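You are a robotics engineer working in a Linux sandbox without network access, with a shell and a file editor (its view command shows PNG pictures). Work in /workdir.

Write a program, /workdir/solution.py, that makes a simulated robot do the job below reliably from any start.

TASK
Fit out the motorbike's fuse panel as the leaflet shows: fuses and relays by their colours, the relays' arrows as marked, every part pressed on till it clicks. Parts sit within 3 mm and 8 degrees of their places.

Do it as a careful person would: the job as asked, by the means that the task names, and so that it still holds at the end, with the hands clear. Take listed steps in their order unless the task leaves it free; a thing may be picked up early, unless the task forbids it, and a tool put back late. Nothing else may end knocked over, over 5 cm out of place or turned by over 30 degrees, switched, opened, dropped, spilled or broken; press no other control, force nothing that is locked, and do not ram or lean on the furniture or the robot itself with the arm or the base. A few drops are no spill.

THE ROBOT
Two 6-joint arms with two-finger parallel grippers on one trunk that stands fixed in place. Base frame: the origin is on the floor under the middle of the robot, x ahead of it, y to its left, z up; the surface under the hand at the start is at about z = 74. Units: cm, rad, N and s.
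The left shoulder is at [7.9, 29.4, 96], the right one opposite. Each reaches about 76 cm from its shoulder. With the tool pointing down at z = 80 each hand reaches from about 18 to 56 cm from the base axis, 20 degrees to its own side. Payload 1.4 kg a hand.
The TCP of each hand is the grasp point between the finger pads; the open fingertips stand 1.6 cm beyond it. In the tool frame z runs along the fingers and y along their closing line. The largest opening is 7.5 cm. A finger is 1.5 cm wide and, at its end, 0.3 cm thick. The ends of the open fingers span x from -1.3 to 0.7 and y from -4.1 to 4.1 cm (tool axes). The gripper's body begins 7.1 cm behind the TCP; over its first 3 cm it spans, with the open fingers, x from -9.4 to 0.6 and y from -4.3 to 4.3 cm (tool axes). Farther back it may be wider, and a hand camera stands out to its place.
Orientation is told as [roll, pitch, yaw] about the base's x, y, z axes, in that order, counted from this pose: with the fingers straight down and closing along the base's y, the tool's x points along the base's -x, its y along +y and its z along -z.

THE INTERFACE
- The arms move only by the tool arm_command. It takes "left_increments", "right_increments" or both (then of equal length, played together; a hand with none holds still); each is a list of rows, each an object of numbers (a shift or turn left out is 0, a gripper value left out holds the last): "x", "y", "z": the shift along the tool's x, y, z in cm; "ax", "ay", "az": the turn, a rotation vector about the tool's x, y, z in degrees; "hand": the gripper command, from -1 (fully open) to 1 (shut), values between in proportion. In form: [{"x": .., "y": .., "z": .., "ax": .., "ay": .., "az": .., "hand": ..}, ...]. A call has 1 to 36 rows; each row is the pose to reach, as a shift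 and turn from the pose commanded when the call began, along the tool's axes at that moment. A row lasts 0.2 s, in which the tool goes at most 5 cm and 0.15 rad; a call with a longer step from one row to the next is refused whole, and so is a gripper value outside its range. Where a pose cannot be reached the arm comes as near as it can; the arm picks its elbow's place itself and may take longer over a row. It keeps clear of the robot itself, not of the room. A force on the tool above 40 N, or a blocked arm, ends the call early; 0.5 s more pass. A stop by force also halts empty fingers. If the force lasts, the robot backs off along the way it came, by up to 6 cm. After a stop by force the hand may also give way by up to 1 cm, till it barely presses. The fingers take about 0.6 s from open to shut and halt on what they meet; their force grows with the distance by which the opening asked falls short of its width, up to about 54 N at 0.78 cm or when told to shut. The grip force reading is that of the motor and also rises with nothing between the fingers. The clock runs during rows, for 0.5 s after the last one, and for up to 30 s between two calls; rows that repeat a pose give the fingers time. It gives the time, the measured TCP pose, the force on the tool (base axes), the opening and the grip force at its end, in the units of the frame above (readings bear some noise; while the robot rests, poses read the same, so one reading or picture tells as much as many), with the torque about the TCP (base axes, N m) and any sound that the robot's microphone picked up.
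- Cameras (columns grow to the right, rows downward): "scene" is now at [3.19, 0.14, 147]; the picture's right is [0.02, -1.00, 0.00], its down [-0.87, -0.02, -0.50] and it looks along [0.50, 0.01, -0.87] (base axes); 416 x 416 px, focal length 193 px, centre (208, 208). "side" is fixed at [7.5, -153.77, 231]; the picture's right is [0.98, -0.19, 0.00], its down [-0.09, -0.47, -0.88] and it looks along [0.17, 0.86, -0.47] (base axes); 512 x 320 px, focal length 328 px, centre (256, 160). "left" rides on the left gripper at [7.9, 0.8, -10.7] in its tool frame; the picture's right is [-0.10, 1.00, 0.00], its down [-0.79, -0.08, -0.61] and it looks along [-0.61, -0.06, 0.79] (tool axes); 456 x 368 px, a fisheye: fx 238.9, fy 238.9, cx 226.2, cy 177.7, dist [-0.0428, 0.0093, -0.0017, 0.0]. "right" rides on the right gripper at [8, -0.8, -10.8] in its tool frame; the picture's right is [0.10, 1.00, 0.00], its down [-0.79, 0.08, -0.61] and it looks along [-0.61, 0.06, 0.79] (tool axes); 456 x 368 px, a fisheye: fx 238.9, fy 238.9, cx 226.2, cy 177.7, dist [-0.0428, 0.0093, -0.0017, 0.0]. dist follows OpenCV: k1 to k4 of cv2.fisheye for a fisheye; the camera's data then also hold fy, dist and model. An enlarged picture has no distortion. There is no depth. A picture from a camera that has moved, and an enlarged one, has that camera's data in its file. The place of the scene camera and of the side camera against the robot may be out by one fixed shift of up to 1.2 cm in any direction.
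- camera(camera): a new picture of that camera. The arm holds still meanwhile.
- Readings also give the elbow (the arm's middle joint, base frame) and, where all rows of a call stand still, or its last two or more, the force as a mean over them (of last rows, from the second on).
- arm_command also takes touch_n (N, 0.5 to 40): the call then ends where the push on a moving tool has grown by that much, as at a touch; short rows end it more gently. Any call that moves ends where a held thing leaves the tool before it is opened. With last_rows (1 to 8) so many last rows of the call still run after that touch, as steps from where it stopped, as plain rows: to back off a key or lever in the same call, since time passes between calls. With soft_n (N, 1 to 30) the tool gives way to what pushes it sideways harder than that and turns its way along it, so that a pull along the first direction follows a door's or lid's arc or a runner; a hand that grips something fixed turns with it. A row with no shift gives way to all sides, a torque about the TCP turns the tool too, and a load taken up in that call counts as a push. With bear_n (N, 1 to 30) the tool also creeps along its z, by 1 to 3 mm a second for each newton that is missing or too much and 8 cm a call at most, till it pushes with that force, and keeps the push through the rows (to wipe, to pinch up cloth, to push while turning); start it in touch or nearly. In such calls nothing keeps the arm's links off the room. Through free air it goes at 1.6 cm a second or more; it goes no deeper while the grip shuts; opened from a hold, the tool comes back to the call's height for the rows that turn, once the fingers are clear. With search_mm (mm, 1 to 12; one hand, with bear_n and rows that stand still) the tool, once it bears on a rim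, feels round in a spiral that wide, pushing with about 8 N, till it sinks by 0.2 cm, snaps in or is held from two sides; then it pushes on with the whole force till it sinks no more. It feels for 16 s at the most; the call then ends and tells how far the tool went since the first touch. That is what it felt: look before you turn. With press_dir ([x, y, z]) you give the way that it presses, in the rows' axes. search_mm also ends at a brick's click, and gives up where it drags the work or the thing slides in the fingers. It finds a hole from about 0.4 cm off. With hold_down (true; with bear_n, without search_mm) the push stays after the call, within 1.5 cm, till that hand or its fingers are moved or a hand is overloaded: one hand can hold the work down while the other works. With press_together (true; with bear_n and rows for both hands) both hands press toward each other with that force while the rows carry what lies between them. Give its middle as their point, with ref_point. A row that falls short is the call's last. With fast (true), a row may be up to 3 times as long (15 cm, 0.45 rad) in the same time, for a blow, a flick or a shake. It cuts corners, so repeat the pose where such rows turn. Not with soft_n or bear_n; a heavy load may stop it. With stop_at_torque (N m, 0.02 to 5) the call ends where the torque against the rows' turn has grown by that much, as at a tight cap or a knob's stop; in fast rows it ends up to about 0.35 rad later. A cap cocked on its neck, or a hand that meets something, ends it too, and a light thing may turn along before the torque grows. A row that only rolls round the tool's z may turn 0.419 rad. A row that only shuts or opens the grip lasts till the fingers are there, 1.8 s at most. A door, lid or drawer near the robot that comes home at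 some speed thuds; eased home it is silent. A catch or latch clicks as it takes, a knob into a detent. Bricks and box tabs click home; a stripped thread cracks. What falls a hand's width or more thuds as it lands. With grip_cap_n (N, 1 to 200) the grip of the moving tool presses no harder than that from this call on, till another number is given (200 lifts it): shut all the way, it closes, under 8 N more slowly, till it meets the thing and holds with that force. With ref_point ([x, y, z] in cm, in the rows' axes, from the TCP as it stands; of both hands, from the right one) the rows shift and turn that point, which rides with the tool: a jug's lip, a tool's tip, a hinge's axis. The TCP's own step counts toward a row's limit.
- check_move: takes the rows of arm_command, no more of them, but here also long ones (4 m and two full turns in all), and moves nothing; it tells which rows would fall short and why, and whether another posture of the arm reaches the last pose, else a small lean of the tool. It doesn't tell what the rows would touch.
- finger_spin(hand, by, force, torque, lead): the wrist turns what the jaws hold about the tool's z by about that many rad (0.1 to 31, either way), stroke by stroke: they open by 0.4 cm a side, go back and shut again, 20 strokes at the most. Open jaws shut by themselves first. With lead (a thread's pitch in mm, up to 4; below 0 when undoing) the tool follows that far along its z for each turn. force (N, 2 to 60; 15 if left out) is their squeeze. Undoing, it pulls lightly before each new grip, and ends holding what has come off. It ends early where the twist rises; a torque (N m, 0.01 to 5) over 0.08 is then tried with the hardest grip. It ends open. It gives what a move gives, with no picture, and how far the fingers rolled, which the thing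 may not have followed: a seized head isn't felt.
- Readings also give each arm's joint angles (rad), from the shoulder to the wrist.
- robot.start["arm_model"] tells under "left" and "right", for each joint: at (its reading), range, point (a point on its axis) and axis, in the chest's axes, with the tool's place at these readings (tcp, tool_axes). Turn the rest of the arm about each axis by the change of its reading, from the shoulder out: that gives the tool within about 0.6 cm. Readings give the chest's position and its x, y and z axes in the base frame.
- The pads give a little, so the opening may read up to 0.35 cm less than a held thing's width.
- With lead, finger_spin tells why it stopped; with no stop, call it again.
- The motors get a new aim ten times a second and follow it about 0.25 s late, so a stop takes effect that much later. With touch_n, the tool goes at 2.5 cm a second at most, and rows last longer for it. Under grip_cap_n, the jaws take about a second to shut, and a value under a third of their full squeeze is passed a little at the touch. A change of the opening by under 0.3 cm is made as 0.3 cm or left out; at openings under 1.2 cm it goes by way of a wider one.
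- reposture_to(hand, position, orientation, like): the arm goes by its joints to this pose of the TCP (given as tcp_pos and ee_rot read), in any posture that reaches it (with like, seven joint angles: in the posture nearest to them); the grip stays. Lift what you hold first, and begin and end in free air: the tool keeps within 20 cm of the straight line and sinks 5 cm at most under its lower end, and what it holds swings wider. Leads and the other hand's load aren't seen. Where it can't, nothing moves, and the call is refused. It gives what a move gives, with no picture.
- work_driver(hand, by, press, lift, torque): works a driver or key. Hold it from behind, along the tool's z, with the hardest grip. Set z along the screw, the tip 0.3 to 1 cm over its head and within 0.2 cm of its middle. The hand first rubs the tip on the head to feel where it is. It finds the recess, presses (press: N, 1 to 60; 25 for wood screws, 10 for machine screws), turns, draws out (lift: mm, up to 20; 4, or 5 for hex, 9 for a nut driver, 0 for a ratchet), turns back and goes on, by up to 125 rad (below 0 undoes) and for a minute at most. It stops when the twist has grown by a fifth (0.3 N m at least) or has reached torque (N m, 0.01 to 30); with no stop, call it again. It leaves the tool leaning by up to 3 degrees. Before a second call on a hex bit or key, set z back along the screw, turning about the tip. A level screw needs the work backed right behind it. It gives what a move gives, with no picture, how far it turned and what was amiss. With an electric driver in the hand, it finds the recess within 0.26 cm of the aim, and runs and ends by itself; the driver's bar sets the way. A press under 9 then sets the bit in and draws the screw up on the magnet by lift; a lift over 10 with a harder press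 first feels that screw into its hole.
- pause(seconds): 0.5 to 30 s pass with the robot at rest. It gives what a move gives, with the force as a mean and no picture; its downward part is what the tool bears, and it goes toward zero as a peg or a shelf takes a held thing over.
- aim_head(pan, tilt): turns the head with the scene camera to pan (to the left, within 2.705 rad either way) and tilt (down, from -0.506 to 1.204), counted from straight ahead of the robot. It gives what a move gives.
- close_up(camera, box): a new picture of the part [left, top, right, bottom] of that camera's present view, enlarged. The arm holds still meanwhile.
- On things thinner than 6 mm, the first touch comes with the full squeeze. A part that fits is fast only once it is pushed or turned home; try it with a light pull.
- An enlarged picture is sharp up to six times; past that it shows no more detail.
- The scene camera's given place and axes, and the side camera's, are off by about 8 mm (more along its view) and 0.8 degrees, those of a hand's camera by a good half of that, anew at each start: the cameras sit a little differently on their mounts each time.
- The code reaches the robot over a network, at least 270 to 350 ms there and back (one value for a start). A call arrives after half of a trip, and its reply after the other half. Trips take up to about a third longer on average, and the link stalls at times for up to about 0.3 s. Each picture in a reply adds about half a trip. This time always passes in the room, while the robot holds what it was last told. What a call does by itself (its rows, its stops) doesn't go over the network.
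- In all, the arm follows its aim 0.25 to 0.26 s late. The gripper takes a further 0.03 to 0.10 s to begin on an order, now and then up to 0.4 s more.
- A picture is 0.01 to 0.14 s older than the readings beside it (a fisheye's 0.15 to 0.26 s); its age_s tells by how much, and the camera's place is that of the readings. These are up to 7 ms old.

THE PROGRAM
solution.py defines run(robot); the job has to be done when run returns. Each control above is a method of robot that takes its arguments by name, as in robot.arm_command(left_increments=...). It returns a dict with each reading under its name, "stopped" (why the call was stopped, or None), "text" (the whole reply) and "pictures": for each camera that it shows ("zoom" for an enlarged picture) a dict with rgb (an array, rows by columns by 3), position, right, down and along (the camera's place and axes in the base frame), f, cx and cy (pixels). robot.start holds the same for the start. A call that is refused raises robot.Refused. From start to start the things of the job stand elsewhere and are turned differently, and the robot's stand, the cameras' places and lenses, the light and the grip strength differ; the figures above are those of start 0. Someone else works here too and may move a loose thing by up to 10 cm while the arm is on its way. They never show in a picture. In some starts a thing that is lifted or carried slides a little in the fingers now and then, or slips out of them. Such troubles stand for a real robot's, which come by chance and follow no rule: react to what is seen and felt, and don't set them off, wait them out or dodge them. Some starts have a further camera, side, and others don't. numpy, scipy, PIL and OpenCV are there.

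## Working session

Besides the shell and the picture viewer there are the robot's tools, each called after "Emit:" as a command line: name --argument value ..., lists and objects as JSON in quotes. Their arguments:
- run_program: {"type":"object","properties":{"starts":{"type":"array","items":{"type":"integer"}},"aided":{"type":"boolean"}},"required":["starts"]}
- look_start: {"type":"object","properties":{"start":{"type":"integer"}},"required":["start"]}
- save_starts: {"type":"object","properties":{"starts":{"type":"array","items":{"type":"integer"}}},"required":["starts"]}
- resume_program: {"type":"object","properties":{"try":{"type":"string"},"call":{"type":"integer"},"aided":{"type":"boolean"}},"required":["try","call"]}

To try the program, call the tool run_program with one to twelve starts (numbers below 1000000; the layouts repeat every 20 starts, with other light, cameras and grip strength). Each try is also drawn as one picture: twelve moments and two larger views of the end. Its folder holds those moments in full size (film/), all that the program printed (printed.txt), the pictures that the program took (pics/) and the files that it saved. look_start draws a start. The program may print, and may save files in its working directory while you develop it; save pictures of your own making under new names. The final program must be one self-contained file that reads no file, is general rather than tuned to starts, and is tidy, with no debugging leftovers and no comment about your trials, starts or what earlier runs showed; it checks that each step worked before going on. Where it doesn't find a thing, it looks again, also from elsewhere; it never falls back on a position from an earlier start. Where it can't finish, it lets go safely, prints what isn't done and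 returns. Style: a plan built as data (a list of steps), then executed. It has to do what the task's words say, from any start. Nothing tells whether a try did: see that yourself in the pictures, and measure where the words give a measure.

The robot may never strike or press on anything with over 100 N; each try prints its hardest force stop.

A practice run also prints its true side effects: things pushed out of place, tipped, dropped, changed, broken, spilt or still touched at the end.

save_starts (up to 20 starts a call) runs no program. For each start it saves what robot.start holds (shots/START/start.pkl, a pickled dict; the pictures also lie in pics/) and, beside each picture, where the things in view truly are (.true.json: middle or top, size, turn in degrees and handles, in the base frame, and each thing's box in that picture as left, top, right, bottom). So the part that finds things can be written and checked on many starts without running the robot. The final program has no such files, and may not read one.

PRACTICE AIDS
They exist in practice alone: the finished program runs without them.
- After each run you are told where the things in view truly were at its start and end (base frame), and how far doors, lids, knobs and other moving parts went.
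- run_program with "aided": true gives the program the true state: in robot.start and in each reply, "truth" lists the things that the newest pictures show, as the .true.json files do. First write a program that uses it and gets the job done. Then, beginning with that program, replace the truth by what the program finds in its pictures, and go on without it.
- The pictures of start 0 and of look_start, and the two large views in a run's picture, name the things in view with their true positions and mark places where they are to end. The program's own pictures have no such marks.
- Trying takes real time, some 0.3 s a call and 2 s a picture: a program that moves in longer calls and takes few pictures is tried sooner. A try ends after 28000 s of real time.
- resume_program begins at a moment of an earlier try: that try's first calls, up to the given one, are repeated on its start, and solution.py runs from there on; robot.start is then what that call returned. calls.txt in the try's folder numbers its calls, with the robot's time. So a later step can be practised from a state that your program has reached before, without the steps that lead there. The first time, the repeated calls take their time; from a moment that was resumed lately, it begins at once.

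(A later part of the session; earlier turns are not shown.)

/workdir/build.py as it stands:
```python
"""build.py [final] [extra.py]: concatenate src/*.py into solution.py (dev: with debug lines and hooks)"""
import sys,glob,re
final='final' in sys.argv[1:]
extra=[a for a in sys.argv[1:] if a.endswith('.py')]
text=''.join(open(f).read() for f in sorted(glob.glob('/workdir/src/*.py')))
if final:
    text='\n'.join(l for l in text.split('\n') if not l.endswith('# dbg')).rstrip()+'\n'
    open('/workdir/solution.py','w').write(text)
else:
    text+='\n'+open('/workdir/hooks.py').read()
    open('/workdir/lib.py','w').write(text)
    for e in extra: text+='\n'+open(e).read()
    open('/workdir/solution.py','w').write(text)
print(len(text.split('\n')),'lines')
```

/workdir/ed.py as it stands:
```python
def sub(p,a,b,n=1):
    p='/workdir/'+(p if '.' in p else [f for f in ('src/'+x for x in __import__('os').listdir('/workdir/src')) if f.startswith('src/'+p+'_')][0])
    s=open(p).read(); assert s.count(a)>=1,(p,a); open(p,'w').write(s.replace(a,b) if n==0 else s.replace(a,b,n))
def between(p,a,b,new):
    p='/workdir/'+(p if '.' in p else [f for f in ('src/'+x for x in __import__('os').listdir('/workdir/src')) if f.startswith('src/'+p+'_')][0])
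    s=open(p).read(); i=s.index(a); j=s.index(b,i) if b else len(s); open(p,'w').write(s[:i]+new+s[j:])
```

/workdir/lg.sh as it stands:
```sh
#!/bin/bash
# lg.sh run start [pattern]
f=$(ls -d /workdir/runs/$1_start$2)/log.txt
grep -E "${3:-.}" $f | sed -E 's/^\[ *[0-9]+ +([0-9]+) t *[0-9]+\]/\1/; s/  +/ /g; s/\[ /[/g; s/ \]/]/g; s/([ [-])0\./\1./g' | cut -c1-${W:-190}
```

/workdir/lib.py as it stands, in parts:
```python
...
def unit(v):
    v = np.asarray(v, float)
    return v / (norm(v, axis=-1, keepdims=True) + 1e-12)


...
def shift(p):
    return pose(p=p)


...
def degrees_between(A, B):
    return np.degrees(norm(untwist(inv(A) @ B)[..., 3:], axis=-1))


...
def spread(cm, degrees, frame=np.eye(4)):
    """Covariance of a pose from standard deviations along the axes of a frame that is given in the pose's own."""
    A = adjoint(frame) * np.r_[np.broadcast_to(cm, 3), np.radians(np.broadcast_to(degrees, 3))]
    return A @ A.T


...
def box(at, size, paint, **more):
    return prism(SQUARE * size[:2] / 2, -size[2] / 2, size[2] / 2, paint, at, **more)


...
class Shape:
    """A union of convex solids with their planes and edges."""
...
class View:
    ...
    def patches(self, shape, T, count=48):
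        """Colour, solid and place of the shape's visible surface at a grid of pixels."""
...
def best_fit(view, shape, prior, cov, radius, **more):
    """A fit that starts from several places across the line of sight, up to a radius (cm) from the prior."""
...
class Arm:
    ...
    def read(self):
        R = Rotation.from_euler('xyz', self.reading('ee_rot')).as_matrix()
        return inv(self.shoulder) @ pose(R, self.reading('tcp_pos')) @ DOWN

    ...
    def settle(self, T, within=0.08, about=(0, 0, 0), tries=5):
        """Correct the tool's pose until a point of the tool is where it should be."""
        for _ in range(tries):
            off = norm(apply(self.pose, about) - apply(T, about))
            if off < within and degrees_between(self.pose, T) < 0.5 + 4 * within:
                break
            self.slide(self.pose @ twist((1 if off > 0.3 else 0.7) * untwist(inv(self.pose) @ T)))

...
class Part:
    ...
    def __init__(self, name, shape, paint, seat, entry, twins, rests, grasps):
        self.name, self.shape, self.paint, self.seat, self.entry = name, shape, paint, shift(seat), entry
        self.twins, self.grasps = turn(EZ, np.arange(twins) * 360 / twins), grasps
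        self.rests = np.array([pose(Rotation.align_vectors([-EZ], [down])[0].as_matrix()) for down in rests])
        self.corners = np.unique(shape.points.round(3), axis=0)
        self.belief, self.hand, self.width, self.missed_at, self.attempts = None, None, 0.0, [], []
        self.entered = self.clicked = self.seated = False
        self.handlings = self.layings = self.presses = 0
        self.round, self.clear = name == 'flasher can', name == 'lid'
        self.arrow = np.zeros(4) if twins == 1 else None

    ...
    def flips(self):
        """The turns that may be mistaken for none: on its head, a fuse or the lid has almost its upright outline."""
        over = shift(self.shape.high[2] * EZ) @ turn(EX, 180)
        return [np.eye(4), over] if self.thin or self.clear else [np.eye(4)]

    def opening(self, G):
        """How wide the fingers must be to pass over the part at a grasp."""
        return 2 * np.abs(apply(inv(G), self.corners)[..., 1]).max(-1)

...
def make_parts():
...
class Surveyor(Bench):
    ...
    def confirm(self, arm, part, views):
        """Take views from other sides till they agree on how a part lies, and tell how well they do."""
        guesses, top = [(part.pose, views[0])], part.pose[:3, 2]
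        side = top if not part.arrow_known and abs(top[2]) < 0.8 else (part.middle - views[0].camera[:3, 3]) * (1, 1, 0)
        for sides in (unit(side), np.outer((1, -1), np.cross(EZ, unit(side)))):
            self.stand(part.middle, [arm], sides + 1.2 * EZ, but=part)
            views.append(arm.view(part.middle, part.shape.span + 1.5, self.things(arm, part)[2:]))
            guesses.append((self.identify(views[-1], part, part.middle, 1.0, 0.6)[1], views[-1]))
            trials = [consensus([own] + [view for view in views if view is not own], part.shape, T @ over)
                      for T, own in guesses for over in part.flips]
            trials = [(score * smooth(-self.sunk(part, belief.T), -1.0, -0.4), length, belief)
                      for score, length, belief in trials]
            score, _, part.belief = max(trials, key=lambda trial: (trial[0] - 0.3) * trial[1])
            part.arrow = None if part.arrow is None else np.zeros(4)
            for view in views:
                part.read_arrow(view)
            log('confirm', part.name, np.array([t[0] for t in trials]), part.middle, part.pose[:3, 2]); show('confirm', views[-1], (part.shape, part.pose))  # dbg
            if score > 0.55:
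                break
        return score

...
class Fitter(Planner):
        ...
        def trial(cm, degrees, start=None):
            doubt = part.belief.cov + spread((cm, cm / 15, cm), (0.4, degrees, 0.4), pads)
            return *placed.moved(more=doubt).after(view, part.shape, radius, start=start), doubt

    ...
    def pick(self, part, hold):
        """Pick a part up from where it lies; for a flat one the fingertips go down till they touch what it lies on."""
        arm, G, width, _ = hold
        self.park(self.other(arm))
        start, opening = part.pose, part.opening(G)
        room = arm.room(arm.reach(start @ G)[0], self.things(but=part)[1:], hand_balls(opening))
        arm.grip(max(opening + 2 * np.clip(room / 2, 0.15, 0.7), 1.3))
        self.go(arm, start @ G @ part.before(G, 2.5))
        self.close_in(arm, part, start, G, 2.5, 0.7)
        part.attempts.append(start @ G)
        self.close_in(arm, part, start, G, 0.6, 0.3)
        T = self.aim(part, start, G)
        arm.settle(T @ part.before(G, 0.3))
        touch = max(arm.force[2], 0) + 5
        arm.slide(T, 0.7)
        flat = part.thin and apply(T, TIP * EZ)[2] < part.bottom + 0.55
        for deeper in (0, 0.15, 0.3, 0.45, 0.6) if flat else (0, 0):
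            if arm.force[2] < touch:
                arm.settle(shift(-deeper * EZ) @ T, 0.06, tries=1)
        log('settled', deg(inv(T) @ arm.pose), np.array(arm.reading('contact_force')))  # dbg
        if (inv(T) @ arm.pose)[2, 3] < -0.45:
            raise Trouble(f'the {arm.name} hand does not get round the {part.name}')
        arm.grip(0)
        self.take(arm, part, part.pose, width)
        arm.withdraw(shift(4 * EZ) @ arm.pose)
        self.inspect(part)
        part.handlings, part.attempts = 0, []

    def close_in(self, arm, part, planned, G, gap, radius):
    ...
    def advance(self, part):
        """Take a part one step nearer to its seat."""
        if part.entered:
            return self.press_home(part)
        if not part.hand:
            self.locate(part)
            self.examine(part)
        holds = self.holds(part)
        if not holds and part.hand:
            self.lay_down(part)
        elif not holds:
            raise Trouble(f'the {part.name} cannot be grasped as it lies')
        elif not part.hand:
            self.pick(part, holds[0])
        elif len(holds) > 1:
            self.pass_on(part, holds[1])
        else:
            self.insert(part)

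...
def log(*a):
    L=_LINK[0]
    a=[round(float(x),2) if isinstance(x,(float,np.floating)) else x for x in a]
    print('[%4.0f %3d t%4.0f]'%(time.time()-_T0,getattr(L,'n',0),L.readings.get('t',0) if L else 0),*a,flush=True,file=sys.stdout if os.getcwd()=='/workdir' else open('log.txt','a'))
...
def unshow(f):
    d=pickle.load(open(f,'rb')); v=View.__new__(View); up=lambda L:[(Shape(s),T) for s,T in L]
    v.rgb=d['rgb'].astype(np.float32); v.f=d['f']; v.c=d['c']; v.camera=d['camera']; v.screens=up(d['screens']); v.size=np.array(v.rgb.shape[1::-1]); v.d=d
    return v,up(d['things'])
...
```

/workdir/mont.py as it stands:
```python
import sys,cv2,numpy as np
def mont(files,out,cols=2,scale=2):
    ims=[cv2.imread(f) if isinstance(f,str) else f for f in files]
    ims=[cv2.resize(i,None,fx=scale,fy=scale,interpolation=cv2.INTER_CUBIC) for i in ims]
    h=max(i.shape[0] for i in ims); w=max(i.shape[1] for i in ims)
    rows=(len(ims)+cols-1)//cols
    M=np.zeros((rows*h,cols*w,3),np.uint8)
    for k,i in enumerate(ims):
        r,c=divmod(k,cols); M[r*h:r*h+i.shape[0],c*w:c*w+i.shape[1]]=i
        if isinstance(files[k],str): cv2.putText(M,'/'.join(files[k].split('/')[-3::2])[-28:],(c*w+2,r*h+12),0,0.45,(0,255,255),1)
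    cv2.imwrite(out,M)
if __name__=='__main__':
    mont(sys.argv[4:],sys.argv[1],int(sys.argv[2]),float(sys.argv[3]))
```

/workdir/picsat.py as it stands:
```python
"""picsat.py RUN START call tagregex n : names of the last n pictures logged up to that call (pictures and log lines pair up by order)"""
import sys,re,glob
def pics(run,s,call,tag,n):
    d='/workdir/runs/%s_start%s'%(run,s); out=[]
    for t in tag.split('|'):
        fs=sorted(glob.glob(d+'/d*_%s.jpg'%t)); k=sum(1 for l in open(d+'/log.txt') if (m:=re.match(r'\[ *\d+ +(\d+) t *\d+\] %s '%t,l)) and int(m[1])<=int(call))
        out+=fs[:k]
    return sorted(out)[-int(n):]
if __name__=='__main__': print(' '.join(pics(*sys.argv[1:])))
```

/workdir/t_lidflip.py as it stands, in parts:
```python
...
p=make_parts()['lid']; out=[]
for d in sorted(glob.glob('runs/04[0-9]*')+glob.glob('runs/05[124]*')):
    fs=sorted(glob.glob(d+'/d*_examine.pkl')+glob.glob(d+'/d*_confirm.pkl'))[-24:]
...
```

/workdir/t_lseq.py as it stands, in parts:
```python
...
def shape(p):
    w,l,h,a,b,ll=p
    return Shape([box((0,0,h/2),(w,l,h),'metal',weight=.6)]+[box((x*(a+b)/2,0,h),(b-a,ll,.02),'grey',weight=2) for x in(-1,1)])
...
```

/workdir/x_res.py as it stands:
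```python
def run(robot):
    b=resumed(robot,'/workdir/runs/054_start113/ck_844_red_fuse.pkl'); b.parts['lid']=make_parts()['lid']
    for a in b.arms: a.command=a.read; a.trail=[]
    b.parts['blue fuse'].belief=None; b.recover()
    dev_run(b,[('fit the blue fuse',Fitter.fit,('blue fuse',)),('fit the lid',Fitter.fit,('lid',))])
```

```bash
cd /workdir && cp final_053.py solution.py; W=190 ./lg.sh 056 113 "look|wider|SEATED|confirm|chain|shut|settled|TROUBLE|track|gauge|press|eased|check|resting" | cut -c1-190 | head -120
```

```text
856 confirm blue fuse [.76 .52 .77 .54] [-17.54 -4.56 .47] [.8 -.6 -.01]
856 chain blue fuse 3.71 [('right', [.0, 1.0, .1], [1.0, .0, .0], [.0, .3, .2]), ('left', [-.1, .0, -1.0], [.0, -1.0, .0], [.2, -.0, .8])] [1.7]
862 wider .26 .81 525 [1.23 .41 -.33 -.25 -.39 -.86]
862 look blue fuse .81 525 .99 [-18.55 -5.34 .07] [1.23 .41 -.33 -.25 -.39 -.86]
865 look blue fuse .81 1001 .99 [-18.78 -5.27 .15] [.08 -.07 -.22 -.03 -.27 -.41]
871 look blue fuse .71 1184 .98 [-18.81 -5.38 .12] [.11 .03 .04 . -.05 -.05]
876 settled [.05 .04 .23 -.17 .4 .22] [-2.2 -1.3 6.4]
877 shut right 1.77 1.87 [-.3 2. 5.]
879 track blue fuse .77 811 [-.02 .18 .16 2.05 -.25 -.05]
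879 chain blue fuse 3.07 [('right', [.0, 1.0, .0], [1.0, .0, .0], [.0, .3, .1]), ('left', [.2, .0, -1.0], [.0, 1.0, .0], [.1, .0, .8])] [1.3]
881 track blue fuse .79 795 [-. .02 -.01 -.7 -. -.1]
885 track blue fuse .84 484 [.31 -.44 -.43 -1.49 1.53 -.42]
888 track blue fuse .75 772 [-.05 .31 -.2 .43 .76 -.12]
894 track blue fuse .77 733 [. -.01 -.05 -.34 -.32 -.42]
902 settled [-. .14 .05 -.15 .04 .15] [-.9 -.1 1.]
903 shut left .43 .5 [-.8 -.9 -.4]
906 track blue fuse .65 474 [.05 -. .08 -.2 .12 -.02]
910 track blue fuse .66 476 [-.01 . .04 . -1.05 .06]
913 track blue fuse .65 196 [.01 -. -. -.06 -.5 -.]
914 track blue fuse .8 270 [-.11 . .1 -.02 1.32 -.15]
914 gauge [-.15 .16 2.38] True
916 track blue fuse .68 190 [.03 -. -.01 -.08 -.81 -.17]
917 track blue fuse .8 251 [-.05 -. .04 -.05 .77 -.13]
917 gauge [.08 .14 1.07] True
924 checkpoint hover blue fuse
924 press [.14 .01 .24] [.04 -.02 .9] .9 [-1.51 1.29 -.3] .43
925 press [.15 .12 .18] [-.03 .01 .76] .82 [3.91 -1.17 3.] .43
926 press [.04 .18 .15] [-.04 . .7] .74 [-3.61 1.69 1.8] .43
927 press [-. .12 .03] [-.02 .12 .53] .63 [-1.69 .11 5.] .43
928 press [.05 .12 .04] [-.02 .08 .39] .65 [-.18 .14 12.6] .43
929 press [. -.11 -.08] [-.06 .09 .17] .52 [.33 -.25 17.3] .43
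930 press [.01 .01 -.09] [-.04 .14 -.18] .21 [-2.18 .54 19.5] .43
932 eased [-.06 .14 -.04 .22 -.11 -.03] [-2.5 -.41 -.3] snap
936 check blue fuse .71 299 [-. -.01 .07 -.39 .01 .09] True
936 SEATED blue fuse
936 checkpoint blue fuse
946 confirm lid [.63 .61 .39 .27] [-16.93 -15.66 1.62] [.99 .14 .]
946 chain lid 5.65 [('right', [1.0, .0, .0], [.0, .0, -1.0], [.4, .9, 1.2]), ('left', [.0, .2, -1.0], [1.0, .0, .0], [-.0, -.2, .6])] [1.2]
950 look lid .86 693 1.0 [-16.47 -15.68 1.66] [-.05 -.1 .45 -.34 .33 -.47]
956 look lid .75 726 1.0 [-16.42 -15.63 1.63] [.04 .05 .05 .17 -.08 .29]
964 settled [-.08 -.02 . -.04 -.16 .05] [-.4 -.3 -.1]
965 shut right 2.29 2.41 [-.4 .4 .9]
967 track lid .68 471 [.07 -.03 .03 .05 .08 1.2]
967 chain lid 2.98 [('right', [1.0, .0, .0], [.0, .0, -1.0], [.3, 1.0, 1.2]), ('left', [.0, .0, -1.0], [1.0, .0, .0], [-.0, -.3, .5])] [1.2]
969 track lid .67 474 [-.05 .01 .01 -.05 -.08 -.67]
973 track lid .57 1492 [.11 -.11 -. -.37 -.15 -1.04]
976 track lid .56 1595 [.08 -.08 .01 .81 -.05 -.51]
981 track lid .55 1621 [.12 .05 .01 .4 -.04 -.07]
987 settled [.02 .03 .02 -.04 .28 -.08] [-2.5 -.1 -.6]
988 shut left 3.41 3.45 [1. -.4 .3]
991 track lid .46 1526 [-.02 .03 -.02 -.87 .48 .44]
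995 track lid .54 1522 [.03 -. .03 .39 -.78 .09]
996 track lid .51 1045 [. . -.04 -1.14 -.03 -.04]
996 gauge [.04 .09 2.46] False
1002 track lid .51 899 [-. -.02 .06 .02 . -.01]
1002 gauge [.13 .06 2.16] False
1004 TROUBLE the left arm was stopped: stopped in row 2 (left hand): the force on the tool passed its limit at 49 N (the readings are from after the stop); the commanded pose is now the meas
1006 track lid .52 1529 [. -.02 .01 -.77 -.1 -.17]
1009 track lid .46 1389 [.01 . .11 -.45 -.39 -.32]
1010 track lid .46 984 [-. .02 .04 -.53 -.19 -.06]
1010 gauge [.1 -.18 2.83] False
1016 track lid .41 906 [-. -.02 -.03 -.5 -.08 -.09]
1016 gauge [.22 -.49 2.46] False
1017 TROUBLE the left arm was stopped: stopped in row 2 (left hand): the force on the tool passed its limit at 53 N (the readings are from after the stop); the commanded pose is now the meas
1019 track lid .47 1371 [-.01 -.08 . -.08 .43 -.01]
1022 track lid .37 1539 [.01 -.02 -. .01 .09 .23]
1023 track lid .37 1071 [. .01 .03 .03 .01 -.06]
1023 gauge [.02 .18 2.75] False
1029 track lid .44 926 [. .06 .02 .21 -.23 -.19]
1029 gauge [.3 -.91 2.42] False
1030 TROUBLE the left arm was stopped: stopped in row 3 (left hand): the force on the tool passed its limit at 46 N (the readings are from after the stop); the commanded pose is now the meas
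1032 track lid .45 1541 [-.01 .01 .08 1.69 .4 -.31]
1035 track lid .55 1537 [-.01 -. -.03 -1.1 .24 .04]
1036 track lid .52 1080 [-. -.06 -.11 -2.05 .02 .27]
1036 gauge [.09 .03 2.62] False
1042 track lid .55 1122 [.01 .13 -.18 -6.97 -.03 .34]
1042 gauge [-.01 .26 1.99] False
1045 TROUBLE the left arm was stopped: stopped in row 2 (left hand): the force on the tool passed its limit at 42 N (the readings are from after the stop); the commanded pose is now the meas
1047 track lid .53 1572 [-. -.22 -.15 -2.09 -.17 -.52]
1050 track lid .45 1633 [-. -.13 -.02 -2.97 .01 .09]
1051 track lid .48 1213 [-. -.02 -.03 -1.02 .03 .09]
1051 gauge [-.01 .21 2.54] False
1057 track lid .54 1193 [-. -.11 -.07 -5.62 .13 .24]
1057 gauge [.02 -.48 2.06] False
1060 TROUBLE the left arm was stopped: stopped in row 2 (left hand): the force on the tool passed its limit at 42 N (the readings are from after the stop); the commanded pose is now the meas
1062 track lid .53 1719 [.01 -.12 .05 -.93 -.34 .12]
1065 track lid .52 1526 [.01 -.01 .03 -.24 -.2 .13]
1066 track lid .53 1179 [.01 .01 . .09 -.11 .]
1066 gauge [.04 -.07 2.95] False
1072 track lid .5 1086 [. -. .02 .58 .01 -.06]
1072 gauge [.09 -.4 2.21] False
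1078 track lid .55 1030 [. .01 . .06 . .15]
1078 gauge [.23 -.67 2.2] False
1079 TROUBLE the left arm was stopped: stopped in row 2 (left hand): the force on the tool passed its limit at 44 N (the readings are from after the stop); the commanded pose is now the meas
1081 track lid .54 1515 [.01 -.03 .04 -.54 -.32 -.]
1081 chain lid 1.7 [('left', [.0, .5, -.9], [1.0, .0, .0], [-.0, .1, .6])] []
1081 chain lid 1.17 [('left', [.0, -.1, -1.0], [-1.0, .0, .0], [-.0, -.7, .5])] []
1081 resting lid [1.89] [. . 1. -16.16 -6.07 .] .0
1098 confirm lid [.75 .54 .53 .84] [-16.26 -6.02 1.74] [.04 .08 1.]
1101 confirm lid [.69 .54 .49 .81 .52 .47] [-16.23 -6.03 1.78] [.04 .07 1.]
1101 chain lid 1.08 [('left', [.0, -.1, -1.0], [-1.0, .0, .0], [-.0, -.7, .5])] []
1106 wider .36 .4 1411 [-.04 -.15 -.53 -1.34 -.1 .5]
1106 look lid .36 1889 1.0 [-16.12 -5.94 1.66] [-.04 -.16 -.11 -.72 -.02 .39]
1113 wider .37 .42 1268 [-. -.06 -.43 -.96 -.15 -.15]
1113 look lid .37 1970 1.0 [-16.06 -5.88 1.43] [-.01 -.12 -.23 -1.4 -.35 .02]
1117 settled [-.02 .09 -.01 -.15 .14 -.15] [-1.6 2.4 1.2]
1118 shut left 3.41 3.45 [2.2 -1. 3.1]
1120 track lid .43 2010 [-.01 -.6 .58 15.88 .51 .16]
1120 chain lid inf [] []
1120 chain lid inf [] []
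1120 chain lid 1.09 [('left', [.0, -.1, -1.0], [-1.0, .0, .0], [-.0, -.7, .5])] []
1120 resting lid [2.39] [-. -. 1. -16.66 -5.77 .5] .5
1134 confirm lid [.46 .33 .52 .35] [-17.1 -4.11 7.08] [.66 -.66 .37]
1137 confirm lid [.37 .29 .38 .35 .48 .39] [-17.61 -4.53 5.84] [.61 -.62 .49]
1137 chain lid inf [] []
1137 chain lid 6.99 [('right', [1.0, .3, .0], [.0, .0, -1.0], [.7, 1.6, 1.2]), ('left', [.0, .1, -1.0], [1.0, .0, .0], [-.0, -.6, .5])] [1.2]
1142 wider .42 .67 548 [1.1 -1.75 .2 .19 .39 -.2]
1142 look lid .67 548 1.0 [-18.53 -6.28 5.18] [1.1 -1.75 .2 .19 .39 -.2]
1146 look lid .66 662 1.0 [-18.55 -6.35 5.11] [.08 -.06 . -.28 .3 .24]
1151 wider .61 .65 476 [.33 -.28 .12 -.03 .12 .3]
```

```bash
cd /workdir && D=runs/056_start113; ls $D | grep -E "examine|confirm" | grep jpg | tr '\n' ' '; python3 mont.py /tmp/m.png 4 0.75 $(ls $D/*examine.jpg | sed -n 2,3p) $(ls $D/*confirm.jpg | sed -n 2,3p) $(python3 picsat.py 056 113 956 look 2) $(python3 picsat.py 056 113 996 track 8 | tr ' ' '\n' | sed -n '1p;2p;3p;6p;7p;8p')
```

```text
d002_examine.jpg d004_confirm.jpg d030_examine.jpg d032_confirm.jpg d083_examine.jpg d085_confirm.jpg d086_confirm.jpg d093_examine.jpg d095_confirm.jpg d096_confirm.jpg d103_examine.jpg d105_confirm.jpg d106_confirm.jpg d108_examine.jpg d110_confirm.jpg d111_confirm.jpg 
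```

View /tmp/m.png

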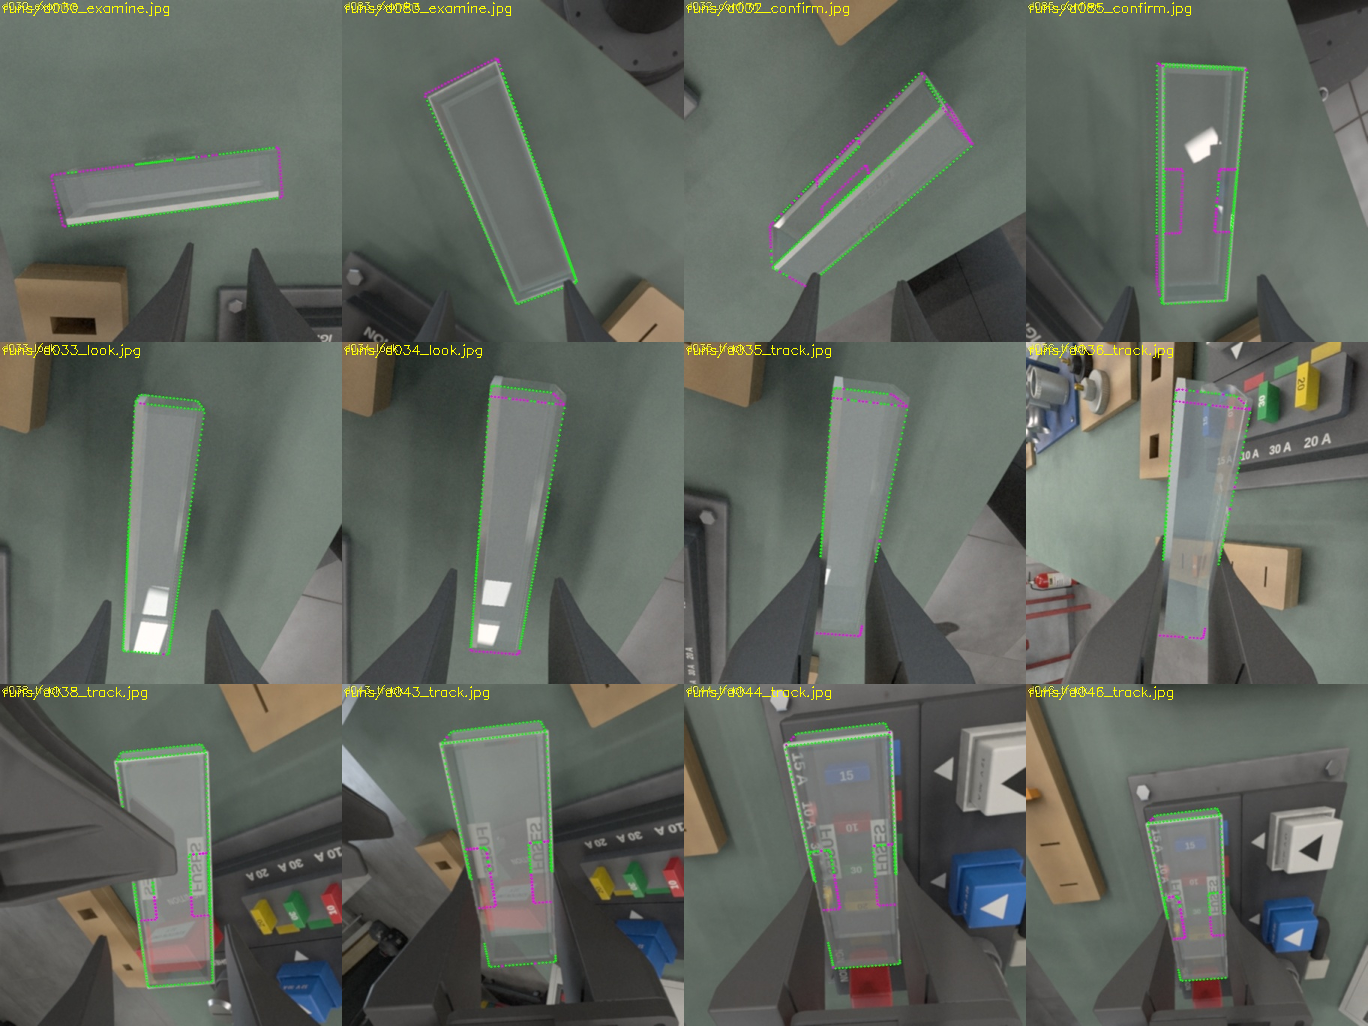

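```bash
cd /workdir && cat > t_label.py <<'E'
from lib import *
import glob,collections
p=make_parts()['lid']
def m(v,T):
    rgb,solid,_=v.patches(p.shape,T,80); g=rgb.mean(1); L=g[solid>0]
    if len(L)<40: return (len(L),np.nan,np.nan)
    lo,hi=np.percentile(L,(10,80)); return len(L),1-lo/hi,hi/np.median(g[solid==0])
D=collections.defaultdict(list)
for d in sorted(glob.glob('runs/04[0-9]*')+glob.glob('runs/05[1246]*')):
    fs=sorted(glob.glob(d+'/d*.pkl'))
    fs=[f for f in fs[-140:] if re.search('examine|confirm|look|track',f)]
    for f in fs[-200 if '113' in d else -30:]:
        v,th=unshow(f)
        if np.abs(th[0][0].high-p.shape.high).max()>.1: continue
        T=th[0][1]; a,b=m(v,T),m(v,T@p.flips[1])
        if '113' in d: print(f[5:],np.round(a,2),np.round(b,2))
        else: D[f.split('_')[-1]].append((*a,*b,f))
for k,r in D.items():
    A=np.array([x[:6] for x in r],float); print(k,len(A),'unseen',np.isnan(A[:,1]).sum(),'contrast',np.nanpercentile(A[:,1],[0,1,5,50]),'bright',np.nanpercentile(A[:,2],[0,1,5,50]),'flipped seen',(~np.isnan(A[:,4])).sum(),np.nanmax(np.r_[0,A[:,4]]))
    for x in sorted([x for x in r if x[1]<.5],key=lambda x:x[1])[:6]: print('   ',np.round(x[:6],2),x[6])
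E
python3 t_label.py 2>&1 | cut -c1-170
```

```text
054_start113/d331_examine.pkl [310.     0.55   1.91] [ 0. nan nan]
054_start113/d333_confirm.pkl [258.     0.54   1.86] [ 0. nan nan]
054_start113/d334_look.pkl [504.     0.63   2.18] [ 0. nan nan]
054_start113/d335_look.pkl [503.     0.48   1.69] [ 0. nan nan]
054_start113/d337_examine.pkl [ 0. nan nan] [ 0. nan nan]
054_start113/d339_confirm.pkl [ 5. nan nan] [ 0. nan nan]
054_start113/d341_examine.pkl [ 0. nan nan] [ 0. nan nan]
054_start113/d343_confirm.pkl [ 7. nan nan] [ 0. nan nan]
054_start113/d344_confirm.pkl [266.     0.32   0.97] [ 0. nan nan]
054_start113/d346_examine.pkl [ 1. nan nan] [ 0. nan nan]
054_start113/d348_confirm.pkl [ 0. nan nan] [ 6. nan nan]
054_start113/d350_examine.pkl [ 3. nan nan] [ 1. nan nan]
054_start113/d352_confirm.pkl [ 4. nan nan] [ 0. nan nan]
054_start113/d353_confirm.pkl [ 4. nan nan] [ 0. nan nan]
054_start113/d355_examine.pkl [ 2. nan nan] [ 1. nan nan]
054_start113/d357_confirm.pkl [ 0. nan nan] [ 4. nan nan]
054_start113/d358_confirm.pkl [ 4. nan nan] [ 1. nan nan]
054_start113/d359_look.pkl [95.    0.3   1.21] [ 0. nan nan]
054_start113/d360_look.pkl [ 3. nan nan] [ 0. nan nan]
054_start113/d362_examine.pkl [ 3. nan nan] [ 4. nan nan]
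054_start113/d364_confirm.pkl [ 0. nan nan] [11. nan nan]
054_start113/d366_examine.pkl [ 5. nan nan] [ 1. nan nan]
054_start113/d368_confirm.pkl [ 2. nan nan] [ 1. nan nan]
054_start113/d370_examine.pkl [ 3. nan nan] [ 3. nan nan]
054_start113/d372_confirm.pkl [ 0. nan nan] [283.     0.51   1.18]
054_start113/d374_examine.pkl [ 4. nan nan] [ 4. nan nan]
054_start113/d376_confirm.pkl [ 0. nan nan] [159.     0.42   1.11]
054_start113/d378_examine.pkl [ 2. nan nan] [10. nan nan]
054_start113/d380_confirm.pkl [165.     0.27   0.84] [ 0. nan nan]
056_start113/d030_examine.pkl [ 2. nan nan] [ 5. nan nan]
056_start113/d032_confirm.pkl [150.     0.32   1.16] [ 0. nan nan]
056_start113/d033_look.pkl [ 3. nan nan] [ 2. nan nan]
056_start113/d034_look.pkl [ 4. nan nan] [ 1. nan nan]
056_start113/d035_track.pkl [ 2. nan nan] [ 1. nan nan]
056_start113/d036_track.pkl [ 3. nan nan] [ 1. nan nan]
056_start113/d038_track.pkl [491.     0.3    1.27] [ 0. nan nan]
056_start113/d040_track.pkl [451.     0.32   1.21] [ 0. nan nan]
056_start113/d042_track.pkl [449.     0.33   1.18] [ 0. nan nan]
056_start113/d043_track.pkl [525.     0.41   1.08] [ 0. nan nan]
056_start113/d044_track.pkl [514.     0.34   1.14] [ 0. nan nan]
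056_start113/d046_track.pkl [533.     0.31   1.14] [ 0. nan nan]
056_start113/d048_track.pkl [532.     0.32   1.14] [ 0. nan nan]
056_start113/d049_track.pkl [537.     0.39   1.25] [ 0. nan nan]
056_start113/d050_track.pkl [552.     0.38   1.08] [ 0. nan nan]
056_start113/d052_track.pkl [556.     0.37   1.07] [ 0. nan nan]
056_start113/d054_track.pkl [556.     0.37   1.06] [ 0. nan nan]
056_start113/d055_track.pkl [555.     0.37   1.1 ] [ 0. nan nan]
056_start113/d056_track.pkl [552.     0.37   1.07] [ 0. nan nan]
056_start113/d058_track.pkl [554.     0.36   1.06] [ 0. nan nan]
056_start113/d060_track.pkl [557.     0.38   1.07] [ 0. nan nan]
056_start113/d061_track.pkl [549.     0.37   1.09] [ 0. nan nan]
056_start113/d062_track.pkl [556.     0.34   1.14] [ 0. nan nan]
056_start113/d064_track.pkl [565.     0.34   1.15] [ 0. nan nan]
056_start113/d066_track.pkl [581.     0.31   1.18] [ 0. nan nan]
056_start113/d067_track.pkl [612.     0.39   1.28] [ 0. nan nan]
056_start113/d068_track.pkl [617.     0.38   1.1 ] [ 0. nan nan]
056_start113/d070_track.pkl [619.     0.36   1.1 ] [ 0. nan nan]
056_start113/d072_track.pkl [612.     0.39   1.17] [ 0. nan nan]
056_start113/d073_track.pkl [615.     0.4    1.21] [ 0. nan nan]
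056_start113/d074_track.pkl [614.     0.39   1.15] [ 0. nan nan]
056_start113/d076_track.pkl [614.     0.38   1.14] [ 0. nan nan]
056_start113/d078_track.pkl [613.     0.39   1.17] [ 0. nan nan]
056_start113/d080_track.pkl [606.     0.4    1.17] [ 0. nan nan]
056_start113/d081_track.pkl [611.     0.41   1.21] [ 0. nan nan]
056_start113/d083_examine.pkl [ 0. nan nan] [364.     0.17   1.14]
056_start113/d085_confirm.pkl [628.     0.09   1.06] [ 0. nan nan]
056_start113/d086_confirm.pkl [306.     0.15   1.05] [ 0. nan nan]
056_start113/d088_look.pkl [554.     0.16   1.1 ] [ 0. nan nan]
056_start113/d090_look.pkl [552.     0.17   1.08] [ 0. nan nan]
056_start113/d091_track.pkl [598.    0.4   1.2] [ 0. nan nan]
056_start113/d093_examine.pkl [ 9. nan nan] [ 2. nan nan]
056_start113/d095_confirm.pkl [ 6. nan nan] [ 1. nan nan]
056_start113/d096_confirm.pkl [ 1. nan nan] [ 1. nan nan]
056_start113/d098_look.pkl [ 4. nan nan] [ 1. nan nan]
056_start113/d099_look.pkl [ 4. nan nan] [ 1. nan nan]
056_start113/d101_look.pkl [ 3. nan nan] [ 0. nan nan]
056_start113/d103_examine.pkl [12. nan nan] [ 2. nan nan]
056_start113/d105_confirm.pkl [130.     0.1    1.03] [ 0. nan nan]
056_start113/d106_confirm.pkl [190.     0.14   1.06] [ 0. nan nan]
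056_start113/d108_examine.pkl [ 0. nan nan] [794.     0.18   1.17]
056_start113/d110_confirm.pkl [293.     0.15   1.14] [ 0. nan nan]
056_start113/d111_confirm.pkl [227.     0.18   1.01] [ 0. nan nan]
056_start113/d113_look.pkl [578.     0.22   1.13] [ 0. nan nan]
056_start113/d115_look.pkl [550.     0.25   1.12] [ 0. nan nan]
056_start113/d116_track.pkl [552.     0.36   1.21] [ 0. nan nan]
056_start113/d117_track.pkl [549.     0.41   1.17] [ 0. nan nan]
056_start113/d119_track.pkl [557.     0.39   1.15] [ 0. nan nan]
056_start113/d120_track.pkl [575.     0.4    1.19] [ 0. nan nan]
056_start113/d121_track.pkl [588.     0.37   1.13] [ 0. nan nan]
056_start113/d123_track.pkl [599.     0.35   1.11] [ 0. nan nan]
056_start113/d125_track.pkl [609.     0.38   1.1 ] [ 0. nan nan]
056_start113/d126_track.pkl [601.     0.39   1.15] [ 0. nan nan]
056_start113/d127_track.pkl [620.     0.38   1.1 ] [ 0. nan nan]
056_start113/d129_track.pkl [619.     0.37   1.09] [ 0. nan nan]
056_start113/d131_track.pkl [631.     0.38   1.13] [ 0. nan nan]
056_start113/d132_track.pkl [623.     0.39   1.16] [ 0. nan nan]
examine.pkl 48 unseen 0 contrast [0.38 0.39 0.41 0.55] bright [1.51 1.51 1.57 1.83] flipped seen 0 0.0
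    [512.     0.38   1.89   0.      nan    nan] runs/051_start117/d262_examine.pkl
    [326.     0.4    1.88   0.      nan    nan] runs/051_start98/d244_examine.pkl
    [476.     0.41   1.51   0.      nan    nan] runs/047_start81/d325_examine.pkl
    [630.     0.42   1.66   0.      nan    nan] runs/047_start108/d292_examine.pkl
    [380.     0.42   1.8    0.      nan    nan] runs/045_start60/d242_examine.pkl
    [369.     0.43   1.8    0.      nan    nan] runs/051_start110/d281_examine.pkl
confirm.pkl 48 unseen 0 contrast [0.33 0.34 0.38 0.55] bright [1.4  1.4  1.44 1.73] flipped seen 0 0.0
    [244.     0.33   1.7    0.      nan    nan] runs/045_start60/d244_confirm.pkl
    [396.     0.34   1.78   0.      nan    nan] runs/051_start117/d264_confirm.pkl
    [454.     0.37   1.73   0.      nan    nan] runs/044_start56/d271_confirm.pkl
    [492.     0.41   1.7    0.      nan    nan] runs/047_start108/d293_confirm.pkl
    [384.     0.41   2.02   0.      nan    nan] runs/044_start55/d279_confirm.pkl
    [338.     0.41   1.51   0.      nan    nan] runs/051_start110/d283_confirm.pkl
look.pkl 96 unseen 0 contrast [0.2  0.22 0.36 0.58] bright [1.29 1.31 1.41 1.67] flipped seen 0 0.0
    [387.     0.2    2.35   0.      nan    nan] runs/051_start99/d254_look.pkl
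    [401.     0.22   2.     0.      nan    nan] runs/047_start79/d248_look.pkl
    [417.     0.25   1.99   0.      nan    nan] runs/047_start79/d247_look.pkl
    [419.     0.27   2.25   0.      nan    nan] runs/051_start99/d253_look.pkl
    [435.     0.35   1.92   0.      nan    nan] runs/045_start60/d246_look.pkl
    [450.     0.36   1.88   0.      nan    nan] runs/045_start60/d245_look.pkl
track.pkl 334 unseen 47 contrast [0.3  0.36 0.42 0.61] bright [0.54 0.65 0.72 1.22] flipped seen 25 0.5461830854990907
    [295.     0.3    1.37   0.      nan    nan] runs/047_start79/d249_track.pkl
    [310.     0.34   1.81   0.      nan    nan] runs/051_start99/d255_track.pkl
    [355.     0.36   1.93   0.      nan    nan] runs/044_start59/d253_track.pkl
    [369.     0.36   2.05   0.      nan    nan] runs/044_start70/d284_track.pkl
    [346.     0.37   1.02   0.      nan    nan] runs/045_start60/d258_track.pkl
    [349.     0.38   1.     0.      nan    nan] runs/045_start60/d262_track.pkl
```

```bash
cd /workdir && cat > t_label2.py <<'E'
from lib import *
import glob,collections
p=make_parts()['lid']
LAB=Shape([box((0,0,1.2),(3.45,10.9,2.4),'metal',weight=0)]+[box((x,0,2.4),(0.83,3.0,0.02),'grey') for x in (-1.265,1.265)])
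def m(v,T):
    f=best_fit(v,LAB,T,spread((.15,.3,.1),1,shift(p.shape.middle)),0.35)
    face=unit(v.camera[:3,3]-T[:3,3])@T[:3,2]
    return (f.length,f.score if f.length>100 and face>.4 else np.nan,face)
D=collections.defaultdict(list)
for d in sorted(glob.glob('runs/04[0-9]*')+glob.glob('runs/05[1246]*')):
    fs=sorted(glob.glob(d+'/d*.pkl'))
    fs=[f for f in fs[-140:] if re.search('examine|confirm|look|track',f)]
    for f in fs[-200 if '113' in d else -30:]:
        v,th=unshow(f)
        if np.abs(th[0][0].high-p.shape.high).max()>.1: continue
        T=th[0][1]; a,b=m(v,T),m(v,T@p.flips[1])
        if '113' in d:
            if not np.isnan(a[1]) or not np.isnan(b[1]): print(f[5:],np.round(a,2),np.round(b,2))
        else: D[f.split('_')[-1]].append((*a,*b,f))
for k,r in D.items():
    A=np.array([x[:6] for x in r],float); print(k,len(A),'unseen',np.isnan(A[:,1]).sum(),'score',np.nanpercentile(A[:,1],[0,1,5,50]),'flipped seen',(~np.isnan(A[:,4])).sum(),np.nanmax(np.r_[0,A[:,4]]))
    for x in sorted([x for x in r if x[1]<.7],key=lambda x:x[1])[:6]: print('   ',np.round(x[:6],2),x[6])
E
python3 t_label2.py 2>&1 | cut -c1-150
```

```text
054_start113/d331_examine.pkl [596.94   0.94   1.  ] [ 0. nan -1.]
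054_start113/d333_confirm.pkl [550.13   0.93   0.84] [ 0.   nan -0.8]
054_start113/d334_look.pkl [555.2    0.42   0.86] [ 0.     nan -0.83]
054_start113/d335_look.pkl [578.01   0.37   0.84] [ 0.   nan -0.8]
054_start113/d344_confirm.pkl [555.07   0.65   0.56] [ 0.     nan -0.48]
054_start113/d359_look.pkl [212.15   0.22   0.41] [ 0.     nan -0.29]
054_start113/d372_confirm.pkl [ 0.     nan -0.56] [586.37   0.69   0.63]
054_start113/d376_confirm.pkl [ 0.     nan -0.45] [588.81   0.57   0.54]
054_start113/d380_confirm.pkl [526.7    0.62   0.49] [ 0.     nan -0.38]
056_start113/d032_confirm.pkl [574.27   0.59   0.53] [ 0.     nan -0.45]
056_start113/d038_track.pkl [491.39   0.49   0.94] [ 0.     nan -0.92]
056_start113/d040_track.pkl [538.06   0.48   0.91] [ 0.     nan -0.89]
056_start113/d042_track.pkl [551.61   0.46   0.91] [ 0.     nan -0.88]
056_start113/d043_track.pkl [563.18   0.37   0.88] [ 0.     nan -0.84]
056_start113/d044_track.pkl [482.18   0.42   0.88] [ 0.     nan -0.83]
056_start113/d046_track.pkl [403.23   0.41   0.89] [ 0.     nan -0.85]
056_start113/d048_track.pkl [322.12   0.37   0.88] [ 0.     nan -0.84]
056_start113/d049_track.pkl [484.59   0.4    0.89] [ 0.     nan -0.85]
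056_start113/d050_track.pkl [614.35   0.31   0.89] [ 0.     nan -0.85]
056_start113/d052_track.pkl [356.92   0.27   0.9 ] [ 0.     nan -0.86]
056_start113/d054_track.pkl [383.3    0.27   0.9 ] [ 0.     nan -0.86]
056_start113/d055_track.pkl [486.55   0.35   0.9 ] [ 0.     nan -0.86]
056_start113/d056_track.pkl [516.71   0.27   0.9 ] [ 0.     nan -0.86]
056_start113/d058_track.pkl [401.31   0.24   0.9 ] [ 0.     nan -0.86]
056_start113/d060_track.pkl [344.67   0.29   0.9 ] [ 0.     nan -0.86]
056_start113/d061_track.pkl [565.27   0.34   0.88] [ 0.     nan -0.84]
056_start113/d062_track.pkl [569.6    0.46   0.89] [ 0.     nan -0.85]
056_start113/d064_track.pkl [404.01   0.42   0.91] [ 0.     nan -0.87]
056_start113/d066_track.pkl [441.22   0.43   0.96] [ 0.     nan -0.94]
056_start113/d067_track.pkl [627.33   0.52   0.96] [ 0.     nan -0.95]
056_start113/d068_track.pkl [636.01   0.34   0.97] [ 0.     nan -0.96]
056_start113/d070_track.pkl [493.45   0.43   0.98] [ 0.     nan -0.97]
056_start113/d072_track.pkl [470.92   0.44   0.99] [ 0.     nan -0.99]
056_start113/d073_track.pkl [569.33   0.46   0.99] [ 0.     nan -0.99]
056_start113/d074_track.pkl [564.07   0.45   0.99] [ 0.     nan -0.99]
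056_start113/d076_track.pkl [447.54   0.45   0.99] [ 0.     nan -0.99]
056_start113/d078_track.pkl [497.01   0.4    0.99] [ 0.     nan -0.99]
056_start113/d080_track.pkl [391.7    0.45   0.99] [ 0.     nan -0.99]
056_start113/d081_track.pkl [569.43   0.47   0.99] [ 0.     nan -0.99]
056_start113/d083_examine.pkl [ 0.     nan -0.98] [649.84   0.38   0.99]
056_start113/d085_confirm.pkl [651.5    0.46   0.95] [ 0.     nan -0.93]
056_start113/d086_confirm.pkl [510.2    0.48   0.8 ] [ 0.     nan -0.74]
056_start113/d088_look.pkl [670.5    0.24   0.92] [ 0.   nan -0.9]
056_start113/d090_look.pkl [607.95   0.25   0.89] [ 0.     nan -0.86]
056_start113/d091_track.pkl [635.92   0.43   0.97] [ 0.     nan -0.96]
056_start113/d105_confirm.pkl [549.15   0.27   0.47] [ 0.     nan -0.38]
056_start113/d106_confirm.pkl [522.79   0.24   0.55] [ 0.     nan -0.44]
056_start113/d108_examine.pkl [ 0.     nan -0.99] [598.13   0.36   0.99]
056_start113/d110_confirm.pkl [649.09   0.36   0.93] [ 0.     nan -0.91]
056_start113/d111_confirm.pkl [504.55   0.49   0.75] [ 0.     nan -0.68]
056_start113/d113_look.pkl [587.11   0.3    0.92] [ 0.     nan -0.89]
056_start113/d115_look.pkl [628.59   0.34   0.9 ] [ 0.     nan -0.86]
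056_start113/d116_track.pkl [709.15   0.45   0.93] [ 0.   nan -0.9]
056_start113/d117_track.pkl [645.15   0.4    0.93] [ 0.     nan -0.91]
056_start113/d119_track.pkl [475.86   0.4    0.94] [ 0.     nan -0.92]
056_start113/d120_track.pkl [609.94   0.41   0.95] [ 0.     nan -0.93]
056_start113/d121_track.pkl [598.53   0.38   0.96] [ 0.     nan -0.95]
056_start113/d123_track.pkl [455.06   0.37   0.97] [ 0.     nan -0.96]
056_start113/d125_track.pkl [472.24   0.37   0.97] [ 0.     nan -0.95]
056_start113/d126_track.pkl [669.     0.4    0.98] [ 0.     nan -0.97]
056_start113/d127_track.pkl [580.42   0.32   0.98] [ 0.     nan -0.97]
056_start113/d129_track.pkl [454.21   0.38   0.98] [ 0.     nan -0.98]
056_start113/d131_track.pkl [473.42   0.38   0.99] [ 0.     nan -0.99]
056_start113/d132_track.pkl [553.47   0.4    0.99] [ 0.     nan -0.99]
examine.pkl 48 unseen 0 score [0.74 0.78 0.82 0.92] flipped seen 0 0.0
confirm.pkl 48 unseen 0 score [0.64 0.71 0.81 0.91] flipped seen 0 0.0
    [652.7    0.64   0.86   0.      nan  -0.83] runs/047_start81/d327_confirm.pkl
look.pkl 96 unseen 0 score [0.69 0.71 0.79 0.9 ] flipped seen 0 0.0
    [443.49   0.69   0.65   0.      nan  -0.56] runs/051_start99/d254_look.pkl
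track.pkl 334 unseen 47 score [0.46 0.51 0.57 0.75] flipped seen 25 0.5623812411704641
    [224.88   0.46   0.59   0.      nan  -0.48] runs/045_start60/d258_track.pkl
    [349.12   0.5    0.59   0.      nan  -0.48] runs/044_start59/d256_track.pkl
    [227.39   0.51   0.67   0.      nan  -0.57] runs/047_start90/d280_track.pkl
    [552.99   0.51   0.92   0.      nan  -0.9 ] runs/044_start52/d312_track.pkl
    [197.92   0.51   0.59   0.      nan  -0.47] runs/044_start59/d261_track.pkl
    [386.87   0.53   0.58   0.      nan  -0.47] runs/045_start60/d256_track.pkl
```

```bash
cd /workdir && python3 - <<'E'
import re,glob,numpy as np
F=[]
for f in sorted(glob.glob('runs/04[0-9]*/log.txt')+glob.glob('runs/05[14]*/log.txt')):
    L=open(f).read().split('\n')
    for i,l in enumerate(L):
        if '] settled' in l and not any(' look ' in k for k in L[i-3:i]) or 'checkpoint hover' in L[i-1]:
            m=re.findall(r'\[([^\]]*)\]',l)
            try: F.append(np.linalg.norm(np.array(m[-1].split(),float)))
            except: pass
print(len(F),np.percentile(F,[50,90,99,100]))
E
cat > e6.py <<'E'
from ed import *
sub('e',"""        \"\"\"Correct the tool's pose until a point of the tool is where it should be.\"\"\"
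""","""        \"\"\"Correct the tool's pose until a point of the tool is where it should be, or something is in the way.\"\"\"
""")
sub('e',"""            if off < within and degrees_between(self.pose, T) < 0.5 + 4 * within:
""","""            if off < within and degrees_between(self.pose, T) < 0.5 + 4 * within or norm(self.force) > 25:
""")
sub('h',"""            score, _, part.belief = max(trials, key=lambda trial: (trial[0] - 0.3) * trial[1])
""","""            par = max(0.3, 0.7 * part.clear * max(trial[0] for trial in trials))
            score, _, part.belief = max(trials, key=lambda trial: (trial[0] - par) * trial[1])
""")
sub('f',"self.entered = self.clicked = self.seated = False","self.entered = self.clicked = self.seated = self.ambiguous = False")
sub('j',"""        part.handlings, part.attempts = 0, []
""","""        part.handlings, part.attempts, part.ambiguous = 0, [], part.clear and abs(start[2, 2]) < 0.7
""")
sub('j',"""        \"\"\"Take a part one step nearer to its seat.\"\"\"
""","""        \"\"\"Take a part one step nearer to its seat. The clear lid must have lain flat to show which side is its top.\"\"\"
""")
sub('j',"""        if not holds and part.hand:
""","""        if part.hand and (not holds or part.ambiguous and len(holds) == 1):
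""")
E
python3 e6.py; grep -n "ambiguous" src/*.py; python3 build.py x_res.py
```

```text
1072 [ 1.75529015  3.39047229  4.91956874 15.68439352]
src/f_parts.py:99:        self.entered = self.clicked = self.seated = self.ambiguous = False
src/j_skills.py:112:        part.handlings, part.attempts, part.ambiguous = 0, [], part.clear and abs(start[2, 2]) < 0.7
src/j_skills.py:339:        if part.hand and (not holds or part.ambiguous and len(holds) == 1):
2313 lines
```

```bash
cd /workdir && cat > e7.py <<'E'
from ed import *
sub('j',"""        part.handlings, part.attempts, part.ambiguous = 0, [], part.clear and abs(start[2, 2]) < 0.7
""","""        part.handlings, part.attempts = 0, []
""")
sub('j',"""        start, opening = part.pose, part.opening(G)
""","""        start, opening = part.pose, part.opening(G)
        part.ambiguous = part.clear and abs(start[2, 2]) < 0.7
""")
E
python3 e7.py; python3 build.py x_res.py
```

```text
2314 lines
```

Emit:
resume_program --try "054_start113" --call 1090

```text
start 113: the program ran to its end; ended at 2799 s after 274 calls; force stops 0; side effects: none; picture: runs/057_start113/film.png
truly, at the start (base frame, cm): yellow blade fuse middle [39.6, 42.5, 74.3], turned 172.0 degrees; red blade fuse middle [39.0, 37.2, 74.3], turned 48.0 degrees; blue blade fuse middle [41.7, 21.4, 74.3], turned 144.0 degrees; green blade fuse middle [38.3, 10.3, 74.3], turned -171.0 degrees; white relay middle [48.8, 38.0, 75.4], turned 165.0 degrees; blue relay middle [48.3, 30.0, 77.4], turned 86.0 degrees; flasher can middle [57.3, -5.1, 75.5], turned -56.0 degrees; red ignition unit middle [46.1, -2.8, 76.4], turned -147.0 degrees; clear fuse lid middle [35.8, -4.3, 75.2], turned -78.0 degrees; orange blade fuse middle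 [36.5, 22.0, 76.3], turned -90.0 degrees; fuse stand middle [36.5, 22.0, 75.0], turned -90.0 degrees; relay stand middle [52.1, 29.8, 75.2], turned -94.0 degrees; flasher stand middle [48.7, -9.5, 75.2], turned -94.0 degrees; float chamber lid middle [58.7, 46.2, 77.2], turned -90.0 degrees; brass float middle [65.2, 41.5, 77.8], turned -90.0 degrees; carburettor parts board middle [65.5, 46.5, 77.0], turned -90.0 degrees
truly, at the end (base frame, cm): yellow blade fuse middle [47.4, 11.1, 78.7], turned 90.0 degrees; red blade fuse middle [47.4, 15.9, 78.7], turned 90.0 degrees; blue blade fuse middle [47.5, 18.3, 78.7], turned 90.0 degrees; green blade fuse middle [47.4, 13.5, 78.7], turned -90.0 degrees; white relay middle [54.6, 17.5, 78.6], turned -90.0 degrees; blue relay middle [54.6, 10.9, 78.6], turned -91.0 degrees; flasher can middle [54.6, 4.1, 78.9], turned -90.0 degrees; red ignition unit middle [47.4, 4.1, 80.1], turned 90.0 degrees; clear fuse lid middle [47.4, 14.7, 78.8], turned -90.0 degrees; float chamber lid middle [58.7, 46.2, 77.2], turned -90.0 degrees; orange blade fuse middle [36.5, 22.0, 76.3], turned -90.0 degrees; fuse stand middle [36.5, 22.0, 75.0], turned -90.0 degrees
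Another try at the blue fuse, because the blue fuse has slid in the right hand.
```

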